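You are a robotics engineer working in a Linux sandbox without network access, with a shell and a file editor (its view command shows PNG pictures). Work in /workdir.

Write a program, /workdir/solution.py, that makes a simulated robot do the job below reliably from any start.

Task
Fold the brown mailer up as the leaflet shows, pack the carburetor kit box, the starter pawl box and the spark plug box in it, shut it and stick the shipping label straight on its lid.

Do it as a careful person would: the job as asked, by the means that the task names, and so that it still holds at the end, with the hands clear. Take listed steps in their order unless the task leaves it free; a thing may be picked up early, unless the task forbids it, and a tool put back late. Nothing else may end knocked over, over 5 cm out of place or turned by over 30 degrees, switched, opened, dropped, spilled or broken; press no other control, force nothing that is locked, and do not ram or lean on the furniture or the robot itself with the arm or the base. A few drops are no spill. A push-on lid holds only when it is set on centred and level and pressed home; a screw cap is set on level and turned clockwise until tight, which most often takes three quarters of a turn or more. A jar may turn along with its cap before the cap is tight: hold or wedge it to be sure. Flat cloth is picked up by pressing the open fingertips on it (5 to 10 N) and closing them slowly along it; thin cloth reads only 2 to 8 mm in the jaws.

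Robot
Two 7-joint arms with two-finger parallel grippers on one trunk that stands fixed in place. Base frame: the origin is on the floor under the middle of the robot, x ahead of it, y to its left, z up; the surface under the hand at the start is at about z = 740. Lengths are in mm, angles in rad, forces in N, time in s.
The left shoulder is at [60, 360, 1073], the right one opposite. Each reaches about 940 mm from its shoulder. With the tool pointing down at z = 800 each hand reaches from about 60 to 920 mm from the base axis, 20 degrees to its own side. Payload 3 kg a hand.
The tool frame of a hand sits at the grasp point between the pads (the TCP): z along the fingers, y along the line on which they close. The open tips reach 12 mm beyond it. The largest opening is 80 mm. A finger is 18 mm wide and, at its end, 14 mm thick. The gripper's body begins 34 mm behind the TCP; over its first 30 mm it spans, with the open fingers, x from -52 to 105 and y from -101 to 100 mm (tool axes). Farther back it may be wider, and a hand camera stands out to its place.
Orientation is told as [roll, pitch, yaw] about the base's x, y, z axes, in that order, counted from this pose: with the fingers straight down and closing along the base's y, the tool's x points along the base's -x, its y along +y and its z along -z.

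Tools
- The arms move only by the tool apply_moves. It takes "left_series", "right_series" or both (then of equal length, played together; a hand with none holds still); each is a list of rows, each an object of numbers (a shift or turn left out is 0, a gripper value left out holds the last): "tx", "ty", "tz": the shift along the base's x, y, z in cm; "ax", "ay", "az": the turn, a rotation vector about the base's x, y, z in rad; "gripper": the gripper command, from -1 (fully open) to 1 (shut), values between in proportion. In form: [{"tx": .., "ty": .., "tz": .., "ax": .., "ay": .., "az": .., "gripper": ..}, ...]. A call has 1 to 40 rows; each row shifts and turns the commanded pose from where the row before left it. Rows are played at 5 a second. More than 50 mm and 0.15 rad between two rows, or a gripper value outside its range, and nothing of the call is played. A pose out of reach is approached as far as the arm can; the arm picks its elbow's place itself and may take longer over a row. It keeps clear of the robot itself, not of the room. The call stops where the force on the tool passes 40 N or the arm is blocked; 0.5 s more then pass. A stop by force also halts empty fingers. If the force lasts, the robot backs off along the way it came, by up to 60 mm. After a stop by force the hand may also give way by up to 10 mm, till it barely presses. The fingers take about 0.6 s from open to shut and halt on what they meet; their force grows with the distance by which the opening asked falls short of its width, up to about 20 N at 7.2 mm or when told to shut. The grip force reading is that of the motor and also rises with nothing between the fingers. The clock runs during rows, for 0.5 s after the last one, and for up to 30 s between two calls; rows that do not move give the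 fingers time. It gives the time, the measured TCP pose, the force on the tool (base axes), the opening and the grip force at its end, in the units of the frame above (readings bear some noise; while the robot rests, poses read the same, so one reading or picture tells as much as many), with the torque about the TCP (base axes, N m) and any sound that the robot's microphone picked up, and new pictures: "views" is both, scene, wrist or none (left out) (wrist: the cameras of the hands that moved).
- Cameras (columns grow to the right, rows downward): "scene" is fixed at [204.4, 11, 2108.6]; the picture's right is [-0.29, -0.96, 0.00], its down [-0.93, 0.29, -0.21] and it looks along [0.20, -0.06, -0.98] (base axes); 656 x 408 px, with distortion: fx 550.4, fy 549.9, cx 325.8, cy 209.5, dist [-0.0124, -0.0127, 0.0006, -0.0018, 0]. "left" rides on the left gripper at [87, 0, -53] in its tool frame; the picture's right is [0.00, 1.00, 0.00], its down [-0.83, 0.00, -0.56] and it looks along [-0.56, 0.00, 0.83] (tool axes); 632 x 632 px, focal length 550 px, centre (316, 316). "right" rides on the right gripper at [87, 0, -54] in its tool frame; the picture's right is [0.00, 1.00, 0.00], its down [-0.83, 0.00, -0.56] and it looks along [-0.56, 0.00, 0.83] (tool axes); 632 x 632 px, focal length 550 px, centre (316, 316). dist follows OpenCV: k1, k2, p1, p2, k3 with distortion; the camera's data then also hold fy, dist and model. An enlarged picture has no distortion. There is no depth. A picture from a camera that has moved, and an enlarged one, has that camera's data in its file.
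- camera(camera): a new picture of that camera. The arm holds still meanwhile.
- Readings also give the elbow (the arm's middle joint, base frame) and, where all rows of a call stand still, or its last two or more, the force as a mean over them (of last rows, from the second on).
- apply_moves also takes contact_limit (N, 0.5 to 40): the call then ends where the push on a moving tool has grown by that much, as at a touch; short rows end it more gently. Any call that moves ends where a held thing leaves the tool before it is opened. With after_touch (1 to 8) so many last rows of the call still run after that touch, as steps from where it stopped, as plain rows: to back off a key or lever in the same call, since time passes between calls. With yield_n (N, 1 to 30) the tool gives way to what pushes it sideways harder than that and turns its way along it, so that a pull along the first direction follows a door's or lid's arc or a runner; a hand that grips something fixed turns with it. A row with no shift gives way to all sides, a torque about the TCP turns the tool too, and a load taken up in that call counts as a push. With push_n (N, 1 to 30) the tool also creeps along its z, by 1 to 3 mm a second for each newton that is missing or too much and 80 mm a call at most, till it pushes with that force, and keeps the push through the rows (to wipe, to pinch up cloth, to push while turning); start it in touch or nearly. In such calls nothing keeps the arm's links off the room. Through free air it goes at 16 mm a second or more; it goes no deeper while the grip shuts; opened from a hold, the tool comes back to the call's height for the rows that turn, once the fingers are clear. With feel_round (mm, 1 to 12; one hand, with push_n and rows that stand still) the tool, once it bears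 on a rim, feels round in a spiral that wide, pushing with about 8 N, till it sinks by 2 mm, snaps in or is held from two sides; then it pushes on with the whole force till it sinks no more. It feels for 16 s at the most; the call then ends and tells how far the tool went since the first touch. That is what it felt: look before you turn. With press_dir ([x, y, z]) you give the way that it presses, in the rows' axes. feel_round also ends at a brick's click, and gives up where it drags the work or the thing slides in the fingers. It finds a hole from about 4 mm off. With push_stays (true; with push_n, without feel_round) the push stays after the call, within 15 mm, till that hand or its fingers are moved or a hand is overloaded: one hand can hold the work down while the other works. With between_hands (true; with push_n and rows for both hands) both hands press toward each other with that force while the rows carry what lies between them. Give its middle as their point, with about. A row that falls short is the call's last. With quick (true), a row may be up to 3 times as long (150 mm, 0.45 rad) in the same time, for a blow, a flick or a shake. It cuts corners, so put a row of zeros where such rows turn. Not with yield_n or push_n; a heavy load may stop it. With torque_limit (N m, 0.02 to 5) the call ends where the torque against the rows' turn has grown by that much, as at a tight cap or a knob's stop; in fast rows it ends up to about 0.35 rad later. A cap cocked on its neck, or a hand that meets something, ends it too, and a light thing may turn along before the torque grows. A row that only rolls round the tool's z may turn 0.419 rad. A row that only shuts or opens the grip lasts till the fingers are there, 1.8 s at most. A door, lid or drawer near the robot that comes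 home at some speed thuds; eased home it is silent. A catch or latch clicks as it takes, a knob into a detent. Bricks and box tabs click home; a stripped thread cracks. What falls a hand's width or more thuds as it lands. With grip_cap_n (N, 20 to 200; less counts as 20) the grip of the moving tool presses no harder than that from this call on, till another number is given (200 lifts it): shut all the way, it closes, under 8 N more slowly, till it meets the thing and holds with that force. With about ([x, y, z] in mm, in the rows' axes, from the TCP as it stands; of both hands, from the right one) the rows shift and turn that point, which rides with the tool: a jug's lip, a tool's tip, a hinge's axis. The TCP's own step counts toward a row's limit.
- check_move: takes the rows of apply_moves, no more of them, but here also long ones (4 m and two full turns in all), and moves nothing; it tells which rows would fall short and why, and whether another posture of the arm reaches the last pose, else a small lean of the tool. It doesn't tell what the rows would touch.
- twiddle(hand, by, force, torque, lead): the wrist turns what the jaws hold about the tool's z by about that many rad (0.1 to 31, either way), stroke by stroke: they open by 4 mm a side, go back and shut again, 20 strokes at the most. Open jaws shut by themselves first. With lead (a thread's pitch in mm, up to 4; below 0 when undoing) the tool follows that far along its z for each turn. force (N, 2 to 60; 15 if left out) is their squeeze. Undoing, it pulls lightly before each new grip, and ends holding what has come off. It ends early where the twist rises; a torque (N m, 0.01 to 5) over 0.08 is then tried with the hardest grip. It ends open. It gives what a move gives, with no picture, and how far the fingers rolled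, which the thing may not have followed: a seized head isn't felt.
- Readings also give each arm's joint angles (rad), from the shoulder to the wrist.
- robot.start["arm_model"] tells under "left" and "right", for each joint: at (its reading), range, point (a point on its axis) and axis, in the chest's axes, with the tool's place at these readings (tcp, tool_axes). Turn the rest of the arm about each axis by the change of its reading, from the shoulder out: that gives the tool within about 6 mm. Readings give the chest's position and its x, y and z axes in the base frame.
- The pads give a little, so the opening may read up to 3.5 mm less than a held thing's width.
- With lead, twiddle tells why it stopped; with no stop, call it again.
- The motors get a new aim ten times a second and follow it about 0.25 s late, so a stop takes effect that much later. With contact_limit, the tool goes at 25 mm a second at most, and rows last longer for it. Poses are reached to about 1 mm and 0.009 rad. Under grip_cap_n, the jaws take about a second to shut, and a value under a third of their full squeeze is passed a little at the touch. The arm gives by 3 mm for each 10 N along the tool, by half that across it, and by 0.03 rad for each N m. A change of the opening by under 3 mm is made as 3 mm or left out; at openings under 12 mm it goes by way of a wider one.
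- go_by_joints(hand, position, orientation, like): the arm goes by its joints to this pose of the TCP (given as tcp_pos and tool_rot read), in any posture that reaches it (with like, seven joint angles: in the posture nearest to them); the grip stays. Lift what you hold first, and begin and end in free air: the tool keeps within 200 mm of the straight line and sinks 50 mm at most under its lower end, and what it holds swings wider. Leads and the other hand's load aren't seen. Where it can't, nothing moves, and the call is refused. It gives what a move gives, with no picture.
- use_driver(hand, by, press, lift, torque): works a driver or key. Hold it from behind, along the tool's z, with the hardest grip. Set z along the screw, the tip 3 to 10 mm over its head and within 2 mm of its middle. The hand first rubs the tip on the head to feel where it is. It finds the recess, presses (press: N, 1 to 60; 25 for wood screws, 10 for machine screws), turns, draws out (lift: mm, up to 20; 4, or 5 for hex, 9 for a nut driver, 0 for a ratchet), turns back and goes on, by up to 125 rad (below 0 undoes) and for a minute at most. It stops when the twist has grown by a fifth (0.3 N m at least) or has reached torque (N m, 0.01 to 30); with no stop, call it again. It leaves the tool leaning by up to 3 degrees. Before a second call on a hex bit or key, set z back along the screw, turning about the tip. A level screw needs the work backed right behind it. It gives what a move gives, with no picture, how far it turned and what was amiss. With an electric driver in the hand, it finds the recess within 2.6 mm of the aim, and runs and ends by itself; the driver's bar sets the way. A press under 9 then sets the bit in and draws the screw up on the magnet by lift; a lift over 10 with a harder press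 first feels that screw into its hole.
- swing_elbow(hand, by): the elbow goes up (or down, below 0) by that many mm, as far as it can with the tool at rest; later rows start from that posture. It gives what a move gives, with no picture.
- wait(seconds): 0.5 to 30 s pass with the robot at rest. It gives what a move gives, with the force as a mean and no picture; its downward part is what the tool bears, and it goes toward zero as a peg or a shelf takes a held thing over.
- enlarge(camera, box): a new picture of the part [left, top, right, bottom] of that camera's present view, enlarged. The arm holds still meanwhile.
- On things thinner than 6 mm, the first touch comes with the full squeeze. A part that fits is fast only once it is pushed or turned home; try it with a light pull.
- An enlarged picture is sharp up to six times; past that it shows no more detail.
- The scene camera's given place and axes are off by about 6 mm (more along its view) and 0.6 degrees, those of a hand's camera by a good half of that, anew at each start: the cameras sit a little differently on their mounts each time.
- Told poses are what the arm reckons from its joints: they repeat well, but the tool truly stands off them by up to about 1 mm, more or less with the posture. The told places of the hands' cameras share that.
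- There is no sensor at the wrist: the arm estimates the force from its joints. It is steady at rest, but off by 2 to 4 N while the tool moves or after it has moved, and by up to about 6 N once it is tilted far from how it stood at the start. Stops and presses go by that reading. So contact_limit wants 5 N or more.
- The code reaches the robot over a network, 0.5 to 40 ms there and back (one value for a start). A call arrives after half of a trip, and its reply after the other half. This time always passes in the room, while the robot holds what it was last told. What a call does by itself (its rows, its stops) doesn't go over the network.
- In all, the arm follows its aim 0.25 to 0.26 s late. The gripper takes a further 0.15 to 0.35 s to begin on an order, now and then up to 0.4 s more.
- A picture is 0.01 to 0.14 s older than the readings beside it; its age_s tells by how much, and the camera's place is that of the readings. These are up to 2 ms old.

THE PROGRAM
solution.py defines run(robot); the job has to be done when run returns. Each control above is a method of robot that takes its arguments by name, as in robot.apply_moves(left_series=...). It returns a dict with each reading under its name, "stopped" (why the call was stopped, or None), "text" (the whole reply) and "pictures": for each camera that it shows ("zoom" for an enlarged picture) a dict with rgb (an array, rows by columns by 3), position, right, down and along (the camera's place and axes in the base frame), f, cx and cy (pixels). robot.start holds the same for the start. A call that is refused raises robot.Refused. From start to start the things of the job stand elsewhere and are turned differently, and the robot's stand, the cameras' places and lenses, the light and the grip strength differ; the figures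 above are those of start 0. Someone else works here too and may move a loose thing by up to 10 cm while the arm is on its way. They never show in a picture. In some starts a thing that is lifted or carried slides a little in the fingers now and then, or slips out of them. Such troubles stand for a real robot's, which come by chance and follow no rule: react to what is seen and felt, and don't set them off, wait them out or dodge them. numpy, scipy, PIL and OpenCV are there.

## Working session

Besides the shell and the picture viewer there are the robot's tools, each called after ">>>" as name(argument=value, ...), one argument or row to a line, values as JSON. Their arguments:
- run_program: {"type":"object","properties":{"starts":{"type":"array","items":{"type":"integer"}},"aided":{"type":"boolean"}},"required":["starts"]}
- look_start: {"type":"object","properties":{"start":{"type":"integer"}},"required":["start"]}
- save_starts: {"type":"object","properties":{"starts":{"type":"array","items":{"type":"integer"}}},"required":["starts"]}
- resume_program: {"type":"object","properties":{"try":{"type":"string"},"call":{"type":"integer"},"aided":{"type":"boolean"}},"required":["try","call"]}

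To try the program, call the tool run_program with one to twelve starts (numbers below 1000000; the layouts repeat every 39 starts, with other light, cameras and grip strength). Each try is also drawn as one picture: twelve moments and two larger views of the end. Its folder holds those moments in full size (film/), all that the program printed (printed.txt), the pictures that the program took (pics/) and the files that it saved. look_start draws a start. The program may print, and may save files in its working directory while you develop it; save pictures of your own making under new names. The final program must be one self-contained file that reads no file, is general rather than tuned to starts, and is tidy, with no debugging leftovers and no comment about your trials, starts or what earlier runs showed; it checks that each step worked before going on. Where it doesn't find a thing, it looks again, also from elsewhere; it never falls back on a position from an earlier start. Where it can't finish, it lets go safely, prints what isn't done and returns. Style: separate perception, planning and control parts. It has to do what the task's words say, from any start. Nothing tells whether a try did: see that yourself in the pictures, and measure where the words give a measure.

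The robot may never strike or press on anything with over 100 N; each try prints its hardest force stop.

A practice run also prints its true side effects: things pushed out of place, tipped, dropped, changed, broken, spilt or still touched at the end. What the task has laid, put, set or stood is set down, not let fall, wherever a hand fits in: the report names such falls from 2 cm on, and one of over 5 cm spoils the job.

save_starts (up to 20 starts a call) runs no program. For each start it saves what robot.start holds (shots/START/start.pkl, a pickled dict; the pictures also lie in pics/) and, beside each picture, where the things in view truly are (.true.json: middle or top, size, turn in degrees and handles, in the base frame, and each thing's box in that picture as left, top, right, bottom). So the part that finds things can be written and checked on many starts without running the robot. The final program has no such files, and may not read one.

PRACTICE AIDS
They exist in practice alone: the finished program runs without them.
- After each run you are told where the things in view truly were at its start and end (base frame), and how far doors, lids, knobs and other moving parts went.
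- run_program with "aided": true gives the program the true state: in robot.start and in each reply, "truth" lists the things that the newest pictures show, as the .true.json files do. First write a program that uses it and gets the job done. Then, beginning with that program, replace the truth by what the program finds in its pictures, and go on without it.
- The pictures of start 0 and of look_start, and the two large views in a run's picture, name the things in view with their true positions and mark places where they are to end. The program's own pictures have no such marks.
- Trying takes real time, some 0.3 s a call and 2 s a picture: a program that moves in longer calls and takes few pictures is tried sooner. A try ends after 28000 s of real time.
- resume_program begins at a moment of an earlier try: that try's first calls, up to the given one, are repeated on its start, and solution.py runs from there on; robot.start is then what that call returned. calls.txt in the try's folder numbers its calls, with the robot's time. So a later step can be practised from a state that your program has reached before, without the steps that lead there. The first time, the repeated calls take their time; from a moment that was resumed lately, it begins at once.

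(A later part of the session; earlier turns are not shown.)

```bash
cd /workdir; ls; ls dev; wc -l dev/*.py; cat mk.sh; cat dev/lib.py
```

```text
__pycache__
dev
mk.sh
pics
runs
shots
solution.py
start0
tools
v
back.py
close.py
com.py
dry.py
e1.py
e2.py
e3.py
ears.py
f1.py
front.py
geo.py
job.py
label.py
lib.py
lib_old.py
side.py
   20 dev/back.py
   50 dev/close.py
   72 dev/com.py
   88 dev/dry.py
   10 dev/e1.py
   37 dev/e2.py
   49 dev/e3.py
   39 dev/ears.py
   24 dev/f1.py
   17 dev/front.py
   88 dev/geo.py
    5 dev/job.py
   22 dev/label.py
  171 dev/lib.py
   84 dev/lib_old.py
   37 dev/side.py
  813 total
#!/bin/bash
cd /workdir; cat dev/lib.py "$@" > solution.py; python3 -m py_compile solution.py && echo ok
import numpy as np, cv2
from collections import namedtuple
from scipy.spatial.transform import Rotation as Rot
np.set_printoptions(precision=1,suppress=True,linewidth=200)
R0=np.diag([-1.,1.,-1.])
Z=np.array([0,0,1.]);X=np.array([1.,0,0]);Y=np.array([0,1.,0])
rad=np.radians;deg=np.degrees
TIP=12.2
def A(*v): return np.array(v,float)
def sin(a): return np.sin(rad(a))
def cos(a): return np.cos(rad(a))
def unit(v): v=np.asarray(v,float); return v/np.linalg.norm(v)
def rot(axis,d): return Rot.from_rotvec(unit(axis)*rad(d)).as_matrix()
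def down(yaw=0): return rot(Z,yaw)@R0
SIDE={'right':1,'left':-1};OTHER={'left':'right','right':'left'}
class Pose(namedtuple('Pose','p yaw lean w')):
    @property
    def R(s): return Rot.from_rotvec(rad(A(-s.lean[1],s.lean[0],0))).as_matrix()@down(s.yaw)
    def __add__(s,d): return s._replace(p=s.p+d)
    def __sub__(s,d): return s._replace(p=s.p-d)
    def grip(s,w): return s._replace(w=w)
    def mix(s,o,f): return Pose(s.p+(o.p-s.p)*f,s.yaw+(o.yaw-s.yaw)*f,s.lean+(o.lean-s.lean)*f,o.w)
def to_pose(h,p,R,w):
    up=-R[:,2];n=np.hypot(*up[:2]);lean=up[:2]/max(n,1e-9)*deg(np.arctan2(n,up[2]))
    Q=Rot.from_rotvec(rad(A(-lean[1],lean[0],0))).as_matrix().T@R@R0;yaw=deg(np.arctan2(Q[1,0],Q[0,0]));c=70*SIDE[h]
    return Pose(np.array(p,float),(yaw-c+180)%360-180+c,lean,w)
class Fr:
    """mailer frame; side=-1 mirrors u"""
    def __init__(s,o,yaw,side=1,z0=740): s.o=A(o[0],o[1],z0);s.yaw=yaw;s.side=side;s.R=rot(Z,yaw)@np.diag([side,1.,1.])
    def of(s,h): return Fr(s.o,s.yaw,SIDE[h],s.o[2])
    def p(s,*v): return s.o+s.R@(A(*v) if len(v)==3 else np.asarray(v[0],float))
    def d(s,*v): return s.R@A(*v)
    def inv(s,p): return s.R.T@(p-s.o)
    def __call__(s,u,v,z,t=0,lean=(0,0),w=0,at=(0,0,TIP)):
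        P=Pose(s.p(u,v,z),s.yaw+90+s.side*t,s.d(*lean,0)[:2],w)
        return P+(-P.R@(A(*at)*A(1,s.side,1)))
MODEL={"left": {"at": [0.03508, -0.38327, 0.07645, 2.70666, 0.04032, 0.81786, 0.08011], "range": [[-2.86234, 2.86234], [-1.72788, 1.72788], [-2.86234, 2.86234], [0.10472, 3.03687], [-2.86234, 2.86234], [-0.57596, 3.12414], [-3.64774, 2.07694]], "point": [[60.0, 360.0, 0.0], [60.0, 360.0, 0.0], [-58.1, 364.1, 293.1], [17.9, 355.2, 323.8], [353.1, 325.4, 121.4], [353.1, 325.4, 121.4], [440.8, 318.4, 14.3]], "axis": [[0.0, 0.0, -1.0], [0.035, 0.9994, 0.0], [0.3738, -0.0131, -0.9274], [0.1056, 0.994, 0.0285], [-0.7273, 0.0576, 0.6839], [0.0782, 0.9969, -0.0009], [0.0003, 0.0008, 1.0]], "slides": [False, False, False, False, False, False, False], "tcp": [440.8, 318.3, -85.7], "tool_axes": [[-1.0, -0.0018, 0.0003], [-0.0018, 1.0, -0.0008], [-0.0003, -0.0008, -1.0]]}, "right": {"at": [0.40719, 0.03072, 0.07679, 2.19964, -0.00349, 0.91193, 0.4866], "range": [[-2.86234, 2.86234], [-1.72788, 1.72788], [-2.86234, 2.86234], [0.10472, 3.03687], [-2.86234, 2.86234], [-0.57596, 3.12414], [-3.64774, 2.07694]], "point": [[60.0, -360.0, 0.0], [60.0, -360.0, 0.0], [68.9, -356.2, 315.9], [141.9, -317.8, 313.3], [455.1, -152.7, 143.2], [455.1, -152.7, 143.2], [532.8, -111.7, 36.2]], "axis": [[0.0, 0.0, 1.0], [-0.396, 0.9183, 0.0], [0.0282, 0.0122, 0.9995], [-0.4653, 0.8852, 0.0024], [0.6989, 0.369, -0.6127], [-0.4672, 0.8842, -0.0004], [-0.0004, -0.0006, -1.0]], "slides": [False, False, False, False, False, False, False], "tcp": [532.8, -111.7, -63.8], "tool_axes": [[-1.0, 0.0005, 0.0004], [0.0005, 1.0, -0.0006], [-0.0004, -0.0006, -1.0]]}}
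def aim(F,pt,z,y,w,at):
    z=unit(F.d(*z));y=F.d(*y)*F.side;y=unit(y-z*(y@z));R=np.c_[np.cross(y,z),y,z]
    return to_pose('right' if F.side>0 else 'left',F.p(*pt)-R@(A(*at)*A(1,F.side,1)),R,w)
class Kin:
    def __init__(s,m,h):
        s.at=np.array(m['at']);s.rg=np.array(m['range']);s.pt=np.array(m['point']);s.ax=np.array([unit(a) for a in m['axis']]);s.tcp=np.array(m['tcp']);s.R=Rot.from_matrix(np.array(m['tool_axes']).T).as_matrix();s.side=SIDE[h]
    def fk(s,q):
        R=np.eye(3);t=np.zeros(3);P=[];Ax=[]
        for pt,ax,a in zip(s.pt,s.ax,q-s.at):
            P.append(R@pt+t);Ax.append(R@ax);Q=rot(ax,deg(a));t=t+R@(pt-Q@pt);R=R@Q
        return R@s.tcp+t,R@s.R,np.array(P),np.array(Ax)
    def swivel(s,q):
        P=s.fk(q)[2];a=unit(P[4]-P[0]);e=P[3]-P[0];up=unit(Z-a*a[2]);return deg(np.arctan2(e@np.cross(a,up)*s.side,e@up))
    def solve(s,q,P,want):
        for i in range(6):
            p,R,C,Ax=s.fk(q);J=np.r_[np.cross(Ax,p-C).T/300,Ax.T];n=np.linalg.svd(J)[2][-1];w=s.swivel(q)
            k=np.clip((want-w)/((s.swivel(q+n*.01)-w)/.01),-.06,.06)*(i<4)
            room=lambda q:np.delete(np.minimum(q-s.rg[:,0],s.rg[:,1]-q),3).min()
            if room(q+k*n)<.25: k=.03*np.sign(room(q+n*.01)-room(q))*(room(q)<.25 and i<4)
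            q=q+k*n+J.T@np.linalg.solve(J@J.T+1e-4*np.eye(6),np.r_[(P.p-CHEST-p)/300,Rot.from_matrix(P.R@R.T).as_rotvec()])
        return q
    def ease(s,q,P,n=50,gain=.5):
        for it in range(n):
            p,R,C,Ax=s.fk(q);J=np.r_[np.cross(Ax,p-C).T/300,Ax.T];e=np.r_[(P.p-CHEST-p)/300,Rot.from_matrix(P.R@R.T).as_rotvec()]
            g=np.exp(-4*(q-s.rg[:,0]))-np.exp(-4*(s.rg[:,1]-q));nv=np.linalg.svd(J)[2][-1]
            d=J.T@np.linalg.solve(J@J.T+1e-3*np.eye(6),e)+nv*np.clip(nv@g*gain,-.08,.08)*(it<n-6);q=q+d/max(1,abs(d).max()/.4)
        ok=np.linalg.norm(e)<.003 and C[4,2]+CHEST[2]>815 and -15<s.swivel(q)<80 and q[1]>0
        return (np.minimum(q-s.rg[:,0],s.rg[:,1]-q).min() if ok else -9),q
    def best(s,P):
        return max((s.ease(A(-.3-o,.5+.5*o,.2+o,2.3,q5,.5,q7),P) for o in(0,1) for q5,q7 in((-.5,-2.8),(-2,0),(-2,1.3),(2,1.5))),key=lambda r:r[0])
    def route(s,q,poses,want):
        qs=[q]
        for P,w in zip(poses[1:],np.linspace(s.swivel(q),want,len(poses))[1:]): qs.append(s.solve(qs[-1],P,w))
        keep=[0]
        for j in range(2,len(qs)):
            i=keep[-1];line=np.array([P.p for P in poses[i:j+1]])-CHEST
            if max(np.linalg.norm(line-s.fk(qs[i]+(qs[j]-qs[i])*f)[0],axis=1).min() for f in(.25,.5,.75))>14: keep.append(j-1)
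        return [(poses[k],qs[k]) for k in keep[1:]+[len(qs)-1]]
CHEST=A(0,0,1073)
class Bot:
    def __init__(s,robot):
        s.r=robot;s.last=robot.start;s.n=0;s.T={};s.dry=type(robot).__name__=='Fake';s.note(robot.start)
        s.cmd={h:s.pose(h)._replace(w=None) for h in SIDE};s.arm={h:Kin(robot.start.get('arm_model',MODEL)[h],h) for h in SIDE}
    def note(s,r):
        s.last={**s.last,**r}
        for t in r.get('truth') or []: s.T[t['name'].replace('brown mailer ','')]=t
        return r
    def pose(s,h):
        return to_pose(h,s.last[h+'_tcp_pos'],Rot.from_euler('xyz',s.last[h+'_tool_rot']).as_matrix()@R0,s.last[h+'_grip_width'])
    def force(s,h): return np.array(s.last[h+'_wrist_force'])
    def move(s,left=None,right=None,step=40,turn=8,v=0,**kw):
        W={h:([w] if isinstance(w,Pose) else w) for h,w in(('left',left),('right',right)) if w is not None}
        n=max(len(w) for w in W.values());tr={h:[s.cmd[h]] for h in W}
        for i in range(n):
            seg={h:(tr[h][-1],w[min(i,len(w)-1)]) for h,w in W.items()}
            k=max(max(1,np.ceil(np.linalg.norm(b.p-a.p)/step-1e-6),np.ceil((abs(b.yaw-a.yaw)**2+np.sum((b.lean-a.lean)**2))**.5/turn-1e-6)) for a,b in seg.values())
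            for h,(a,b) in seg.items(): tr[h]+=[a.mix(b,(j+1)/k) for j in range(int(k))]
        def row(a,b):
            r=dict(zip(('tx','ty','tz','ax','ay','az'),map(float,np.r_[(b.p-a.p)/10,Rot.from_matrix(b.R@a.R.T).as_rotvec()])))
            if b.w is not None: r['gripper']=float(np.clip(1-b.w/40,-1,1))
            return r
        rows={h:[row(a,b) for a,b in zip(t,t[1:])] for h,t in tr.items()}
        N=len(next(iter(rows.values())));views=kw.pop('views',None)
        for a in range(0,N,40):
            k2=dict(kw)
            if views and a+40>=N:k2['views']=views
            r=s.note(s.r.apply_moves(**{h+'_series':rows[h][a:a+40] for h in rows},**k2));s.n+=1
            for h in rows: s.cmd[h]=tr[h][min(a+40,N)]
            bad=r['stopped'] or 'out of reach' in r['text']
            if v or (bad and 'contact_limit' not in kw):s.show(W)
            if bad or any(k in kw for k in('push_n','yield_n')):
                for h in rows:s.cmd[h]=s.pose(h)._replace(w=s.cmd[h].w)
            if bad:
                if 'contact_limit' not in kw: raise Stop(str(r['stopped']))
                break
        return r
    def go(s,h,path,**kw): return s.move(**{h:path},**kw)
    def stay(s,h,n,**kw): return s.go(h,[s.cmd[h]]*n,**kw)
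    def jump(s,h,P,out=.9):
        az=float(np.arctan2(360+P.p[1]*SIDE[h],P.p[0]-60))
        like=A(az-1.2*out,.4+.4*out,out,2.4,-1.4*out,.2+.5*out,az+.9*out-rad(P.yaw*SIDE[h]))
        s.joints(h,P,like)
    def joints(s,h,P,like):
        s.note(s.r.go_by_joints(hand=h,position=P.p.tolist(),orientation=Rot.from_matrix(P.R@R0).as_euler('xyz').tolist(),like=like.tolist()));s.n+=1
        s.cmd[h]=P._replace(w=s.cmd[h].w)
    def q(s,h): return np.array(s.last[h+'_joint angles'])
    def travel(s,h,path,want=35):
        path=[path] if isinstance(path,Pose) else path;poses=[s.cmd[h]]
        for b in path:
            a=poses[-1];k=int(max(8,np.linalg.norm(b.p-a.p)/12,abs(b.yaw-a.yaw)/5));poses+=[a.mix(b,(j+1)/k) for j in range(k)]
        w=path[-1].w
        if abs(w-s.last[h+'_grip_width'])>3.5 or s.cmd[h].w is None: s.go(h,s.cmd[h].grip(w))
        for P,q in s.arm[h].route(s.q(h),poses,want):
            try: s.joints(h,P,q)
            except s.r.Refused: print('   refused',h,P.p,q,s.cmd[OTHER[h]].p);s.go(h,P)
        s.cmd[h]=path[-1]
        if s.q(h)[1]<.15 or abs(s.arm[h].swivel(s.q(h))-want)>10: print('   POSTURE',h,round(s.arm[h].swivel(s.q(h))),s.q(h))
    def card(s,F,**ang):
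        if s.dry:s.r.set_blank(F,ang)
    def wait(s,t): s.n+=1;return s.note(s.r.wait(seconds=t))
    def show(s,hs=('left','right')):
        r=s.last
        ex=[l for l in r['text'].split('\n') if not l.startswith(('clock','left_','right_','chest','left joints','right joints','stopped','stops so far','hardest'))]
        print(f"#{s.n} t={r['clock']}",*[f"{h[0].upper()} p={s.pose(h).p} e={s.pose(h).p-s.cmd[h].p} F={s.force(h)} w={r[h+'_grip_width']} q={np.array(r[h+'_joint angles'])}" for h in hs],('STOP '+str(r['stopped'])[:140]) if r['stopped'] else '',*[e[:200] for e in ex])
    def cam(s,c):
        s.n+=1;return s.note(s.r.camera(camera=c))['pictures'][c]
    def zoom(s,c,box):
        s.n+=1;return s.note(s.r.enlarge(camera=c,box=[int(b) for b in box]))['pictures']['zoom']
    def ang(s,*names):
        T={t['name'].replace('brown mailer ',''):t for t in s.last.get('truth') or []}
        return [T.get(n,{}).get('now') for n in names]
    def angles(s):
        T={t['name'].replace('brown mailer ',''):t for t in s.last.get('truth') or []}
        sh=lambda n:n.replace('left ','L').replace('right ','R').replace(' wall','').replace('wall ','').replace('front ear','fe').replace('back ear','be').replace('lid wing','wg').replace(' flap','')
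        m=T.get('brown mailer',{})
        return ' '.join(f"{sh(n)}={T[n]['now']:.0f}" for n in sorted(T,key=sh) if abs(T[n].get('now',0))>=.5)+f" | {m.get('centre')} {m.get('yaw')} t{m.get('tilt')}"
class Stop(Exception): pass
def project(c,P):
    P=np.asarray(P,float)-c['position'];z=P@np.array(c['along']);x=P@np.array(c['right'])/z;y=P@np.array(c['down'])/z
    if 'dist' in c:
        k1,k2,p1,p2,k3=c['dist'];r2=x*x+y*y;q=1+r2*(k1+r2*(k2+r2*k3))
        x,y=x*q+2*p1*x*y+p2*(r2+2*x*x),y*q+p1*(r2+2*y*y)+2*p2*x*y
    return np.stack([c['cx']+c['f']*x,c['cy']+c.get('fy',c['f'])*y],-1)
def run(robot):
    b=Bot(robot)
    def dump(n):
        if b.dry:return
        import pickle;d={k:v for k,v in b.last.items() if k not in('pictures','arm_model')};d['truth']=[{**t} for t in b.T.values()];pickle.dump(d,open(n,'wb'))
    dump('first.pkl')
    try: job(b)
    except Stop as e: print('ENDED',e)
    except Exception as e:
        import traceback;print(traceback.format_exc()[-700:],'Error')
    dump('last.pkl')
```

```bash
cd /workdir; cat dev/com.py dev/front.py dev/back.py dev/ears.py
```

```text
def here(b):
    m=b.T['brown mailer'];return Fr(m['centre'],m['yaw'])
def rep(b,tag,h=None,cam=None):
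    if cam: b.cam(cam)
    F=here(b)
    print(f'#{b.n} {tag}:',b.angles(),*[f"{k[0]}F={F.of(k).R.T@b.force(k)}" for k in([h] if h else [])])
def park(b,h):
    F=here(b).of(h);b.go(h,[b.cmd[h]+F.d(0,0,12),b.cmd[h]+F.d(110,0,80),F(260,-40,200,45)])
def hold(b,h,n,u,v,t,lean,w=0):
    F=here(b).of(h);b.go(h,[F(u,v,120,t,lean,w),F(u,v,40,t,lean,w)],step=30);b.go(h,F(u,v,22,t,lean,w),step=9)
    kw=dict(push_n=n,push_stays=True,press_dir=[0,0,-1])
    b.stay(h,14,**kw);f=b.force(h)
    c=b.cmd[h]+f*A(.35,.35,0);b.go(h,[c]*4,**kw);print('hold',f,b.force(h))

class Edge:
    """poses of a finger pair whose side faces look at a free edge"""
    def __init__(s,F,pt,out,t,w=14):
        s.F,s.pt,s.out,s.t,s.w=F,A(*pt),A(*out),t,w;s.al=A(-out[1],out[0]);s.o3=F.d(*out,0);s.a3=F.d(*s.al,0);s.half=w/2+13.3;s.c=A(0,0,0)
    def corner(s,R,k,l=0): return R@A(-9*np.sign(R[:,0]@s.o3),k*s.half*np.sign(R[:,1]@s.a3),TIP-l)
    def __call__(s,d,z,lam=0,k=0,roll=0,sw=0,l=0):
        P=s.F(0,0,0,s.t+sw,s.out*lam+s.al*roll,s.w)
        return P._replace(p=s.F.p(*(s.pt+s.out*d+s.al*k*s.half),z)-s.corner(P.R,k,l)+s.c)
    def where(s,P,k=0,l=0):
        q=s.F.inv(P.p+s.corner(P.R,k,l)-s.c);return A((q[:2]-s.pt)@s.out,q[2])
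def get_under(b,h,E,L,parts=(),N0=8,dbg=True):
    """ends with the edge 20 mm up, 15 mm above the fingertips; E.c is set so that E(0,0) is the resting edge"""
    def pr(tag):
        if dbg: print('  ',tag,E.where(b.pose(h),1),E.where(b.pose(h),-1),f'N {b.force(h)@E.o3:.1f} Fz {b.force(h)[2]:.1f}',b.ang(*parts),b.T['brown mailer']['centre'],b.force(OTHER[h]))
    sw=deg(1.25/E.half);m=lambda d,z:E(d,z,0,1,0,sw);ret=lambda H:L-np.sqrt(L*L-H*H)
    b.go(h,[E(14,70),E(14,30)],step=30);b.go(h,E(9,10),step=7)
    r=b.go(h,E(8,-8),step=2.5,contact_limit=5);z0=E.where(b.pose(h))[1]
    if not r['stopped'] and not b.dry:
        b.go(h,[E(3,0,12,l=9),E(0,0,20,l=14),E(-ret(10),10,22,l=15),E(-ret(20),20,24,l=15)],step=3,turn=3,views='wrist');pr('overhang');return
    if not b.dry:E.c=z0*Z
    b.go(h,[m(8,2.5),m(4,1.5)],step=3);dz=1.5-E.where(b.pose(h),1)[1]
    f0=b.force(h)@E.o3;d=-2.
    for i in range(6):
        b.go(h,m(d,.4+dz),step=4);N=b.force(h)@E.o3-f0;dz+=np.clip(.4-E.where(b.pose(h),1)[1],-1,1)
        if N>N0-1.5 or b.dry and i:break
        d-=np.clip((N0-N)*.5,1,3)
    pr(f'caught {d:.1f} f0 {f0:.1f}');d0=E.where(b.pose(h),1)[0]+.7;d-=.3
    e=(d+d0)/2-ret(20)-.5
    b.go(h,[E(d-ret(8.5),8.5,0,1,-8.5,sw,1.5),E(d-ret(8.5),8.5,0,-1,-8.5,-sw,6.5),E(e,20,0,-1,-8.5,-sw,6),E(e,20,0,-1,11,-sw,5),E(e,20,0,1,11,sw,12),E(e,20,0,1,0,sw,11),E(e,20,0,0,0,0,11)],step=2.5,turn=2,views='both');pr(f'walked {tip(b)}')
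    E.c=E.c+d0*E.o3
def swing(h,E,R,th,l,lam,pre=0):
    """the edge of a flap of length R at angle th lies l above the fingertips, or they bear on its face l from the edge"""
    def f(a):
        r=R-pre
        if th>=90-a: return E((r-l)*cos(th)-R,(r-l)*sin(th),a)
        return E(r*cos(th)-R,r*sin(th),a,l=l)
    return leanest(h,f,lam)
def on_wall(F,u,th,r,t,lam,sgn=-1,w=14):
    """leading corner on the outer face of the front (sgn -1) or back wall at angle th, radius r"""
    E=Edge(F,(u,sgn*61.7),(0,sgn),t,w);n=1.4+max(0,18*sin(lam+th-180));return E(r*cos(th)+n*sin(th),1.4+r*sin(th)-n*cos(th),lam)
def drag(b,h,x,y,v=20):
    F=here(b).of(h);d=(A(x,y,740)-F.o)*1.03;b.go(h,[F(0,v,120,0,(10,0)),F(0,v,40,0,(10,0))],step=30);b.go(h,F(0,v,20,0,(10,0)),step=9)
    b.stay(h,10,push_n=8,press_dir=[0,0,-1])
    b.go(h,b.cmd[h]+d,step=12,push_n=8,press_dir=[0,0,-1]);b.go(h,b.cmd[h]+100*Z,step=25,views='wrist')
    if b.dry:
        for t in b.r.s['truth']:
            if t['name']=='brown mailer':t['centre']=[x,y,741]
        b.note(b.r.s)
def lift(b,h,dz=100): b.go(h,[b.cmd[h]+12*Z,b.cmd[h]+dz*Z],step=25)
def slack(h,P):
    z=P.R[:,2];d=P.p-207*z-A(60,-360*SIDE[h],1073);a=d@z
    return 719-np.hypot(a,np.linalg.norm(d-a*z)-88)
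def leanest(h,f,lam,need=14):
    while lam>0 and slack(h,f(lam))<need: lam=max(0,lam-1)
    return f(lam)
def tip(b):
    a=np.cumsum([b.T.get(n,{}).get('now',0) for n in('back wall','lid','tuck flap')]);L=A(64.8,119,58.5)
    return A(L@cos(a)-242.3,L@sin(a)+1.4,np.hypot(L@cos(a),L@sin(a)))
def begin(b,h,P,want=40):
    K=b.arm[h];az=np.arctan2(360+P.p[1]*SIDE[h],P.p[0]-60)
    q=K.ease(A(az-1,.75,.9,2.4,-1.2,.65,az+.8-rad(P.yaw*SIDE[h])),P,20,0)[1]
    for i in range(6):q=K.solve(q,P,want)
    b.joints(h,P,q);b.go(h,P)
def front(b,var=0):
    F=here(b);L=F.of('left')
    begin(b,'left',L(100,-130,130,180,w=14),50);begin(b,'right',F(100,50,140,180,(15,15)),45)
    hold(b,'right',18,-30,33,180,(14,24));h='left';F=here(b).of(h)
    E=Edge(F,(32,-126.3),(0,-1),180);get_under(b,h,E,64.6,['front wall'],dbg=False);rep(b,'under',h)
    W=lambda th,r=56:on_wall(F,32,th,r,180,np.interp(th,(55,120),(35,44)))
    b.go(h,[swing(h,E,64.6,th,l,lam,.5) for th,l,lam in((24,11,10),(32,10,22),(42,9,32),(55,8,35))]+[W(th) for th in range(70,151,10)],step=8,views='wrist');rep(b,'150',h)
    b.wait(6)
    b.go(h,[W(th,58) for th in(125,100,70)],step=15,views='wrist');rep(b,'rest',h)
    b.go(h,[W(th,58) for th in(100,125,140,150)+((157,) if var else ())],step=10,views='wrist');rep(b,f'again {var}',h)
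    b.wait(3 if var else 20)
    b.go(h,[W(th,58) for th in(140,120,100,70)],step=15,views='wrist');rep(b,'rest',h)
def back(b):
    F=here(b);L=F.of('left');P=['back wall','lid','tuck flap']
    b.go('left',[L(230,-80,170,180),L(260,100,170,180),L(130,290,120,180)]);b.go('right',[F(60,20,170,120,(5,10)),F(30,-10,170,0,(0,-5))])
    hold(b,'right',18,-20,-30,0,(0,-10));h='left';F=here(b).of(h)
    E=Edge(F,(30,304),(0,1),180);R=242.3;get_under(b,h,E,R,P)
    lam=lambda th:np.interp(th,(5,20,55),(0,22,35))
    for ths in((7,10,15),(20,25,30,35),(40,50,55,60,65,75),(85,95,105)):
        b.go(h,[swing(h,E,R,th,np.interp(th,(10,55,60,70),(11,6,7,30)),lam(th),np.interp(th,(7,20),(.5,-.5))) for th in ths],step=8,views='both');rep(b,f'{ths} {E.where(b.pose(h))} {tip(b)}',h)
    b.wait(5)
    b.go(h,[swing(h,E,R,th,28,lam(th),-3) for th in(90,75,65,55,45)],step=15,views='scene');rep(b,'free')
    G=Edge(F,(30,61.7),(0,1),180);a,c=b.T['back wall']['now'],b.T['lid']['now']
    if b.dry:a,c=50,10
    k=64.8*A(cos(a),sin(a));e=A(cos(a+c),sin(a+c));n=A(e[1],-e[0]);top=k+177*e;p0=k+e*(30-k[1]+55*e[0])/e[1]+55*n
    b.go(h,[leanest(h,lambda l:G(*q,l),35) for q in(top-25*e+62*n,top-80*e+60*n,p0)],step=15,views='both');rep(b,f'behind {top} {p0} {b.cmd[h].lean}',h)
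    W=lambda th,r=56:on_wall(F,30,th,r,180,np.interp(th,(125,145),(40,38)),1)
    for ths in((80,),(90,100,110),(120,130),(140,),(145,),(150,)):
        b.go(h,[W(th) for th in ths],step=5,views='both');rep(b,f'{ths} {b.force("right")}',h)
    b.wait(12);rep(b,'held',h,'scene')
    b.go(h,[W(th) for th in(130,110,90,70)]+[G(100,45,30),leanest(h,lambda l:G(160,160,l),20)],step=10);rep(b,'free',h,'scene')
    b.go('right',b.cmd['right']+F.d(0,0,100),step=20);rep(b,'free',h,'scene')
def on_ear(F,sgn,wall,eps,gap=0):
    """a finger on the outside of the front (sgn -1) or back ear, folded by eps"""
    s,c=cos(wall),sin(wall);up=A(0,sgn*s,c);inw=A(0,-sgn*c,s);al=cos(eps)*X+sin(eps)*inw;n=sin(eps)*X-cos(eps)*inw
    p=A(95.3,sgn*61.7,1.4)+(34-38*s*sin(eps))*up+np.interp(eps,(90,130),(41,47))*al+(1.4+gap)*n;z=35
    if sgn<0:
        t=np.interp(eps,(60,150),(0,-18));return F(*(p+n*(13.3*abs(sin(eps-t))+9*abs(cos(eps-t))))[:2],z,t)
    lam=np.interp(eps,(0,30,60,100,150),(30,19,11,9,14));e=min(max(eps,0),90)
    return F(*(p-(p[2]-z)*lam/57*al)[:2],z,90-e,lam*A(cos(e),-sin(e)),80,(np.interp(eps,(85,100),(0,-9)),-40,TIP))
def fold_ear(b,h,sgn,top=150):
    F=here(b).of(h);w='back' if sgn>0 else 'front';wall=b.T[w+' wall']['now'];name=f'{h} {w} ear'
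    P=lambda e,g=0:on_ear(F,sgn,wall,e,g);S=P(-8,7);ax=-S.R[:,2]
    b.go(h,[S+ax*130,S+ax*50],step=35);b.go(h,S,step=12)
    for es in((0,15,30,45),(60,75,90),(105,120,135,top)):
        b.go(h,[P(e) for e in es],step=8,views='both');rep(b,f'{name} {es}',h)
    b.wait(12)
    b.go(h,[P(e) for e in(130,110,90,70)]+[P(70,6)],step=12);b.go(h,b.cmd[h]-b.cmd[h].R[:,2]*110,step=30,views='both');rep(b,'free',h)
def pin(G,r,w,z=36,u=66,tilt=5):
    """fingers round the front wall; r rolls the blank about the side crease on the hand's own side"""
    return G(99-(99-u)*cos(r)+z*sin(r),-61.7-z*sin(tilt),(99-u)*sin(r)+z*cos(r),90,(17+r,-tilt),w)
def pinch(b,o):
    G=here(b).of(o)
    b.travel(o,[pin(G,0,40,130)+G.d(60,0,0),pin(G,0,40,110)],40)
    b.go(o,[pin(G,0,40,70),pin(G,0,36)],step=15);b.go(o,[pin(G,0,18)]*2+[pin(G,0,8)]*3+[pin(G,0,0)]*4,views='both');rep(b,f'pinched {b.last[o+"_grip_width"]}',o)
    return G
def unpinch(b,o,G):
    b.go(o,[pin(G,0,30)]*4+[pin(G,0,30,130)],step=20,views='both');rep(b,'unpinched',o)
def ears(b,h,back=True):
    o=OTHER[h];G=here(b).of(o);F=here(b).of(h)
    if back:
        b.travel(o,[G(200,-40,170,90,(10,0),80),G(185,0,120,90,(18,0),80)]);b.travel(h,[F(230,-20,170,70,(15,0),80),F(230,20,170,90,(20,0),80)],55)
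        hold(b,o,12,185,0,90,(18,0),80);fold_ear(b,h,1)
    lift(b,o,130);b.travel(h,F(220,-60,150,0),30);G=pinch(b,o);fold_ear(b,h,-1);return G
def shift(b,o,G,dx,dy):
    N=Fr(G.o+A(dx,dy,0),G.yaw,G.side);b.go(o,pin(N,0,0),step=8,views='scene')
    if b.dry:
        for t in b.r.s['truth']:
            if t['name']=='brown mailer':t['centre']=N.o.tolist()
        b.note(b.r.s)
    rep(b,f'shifted {N.o}');return N
```

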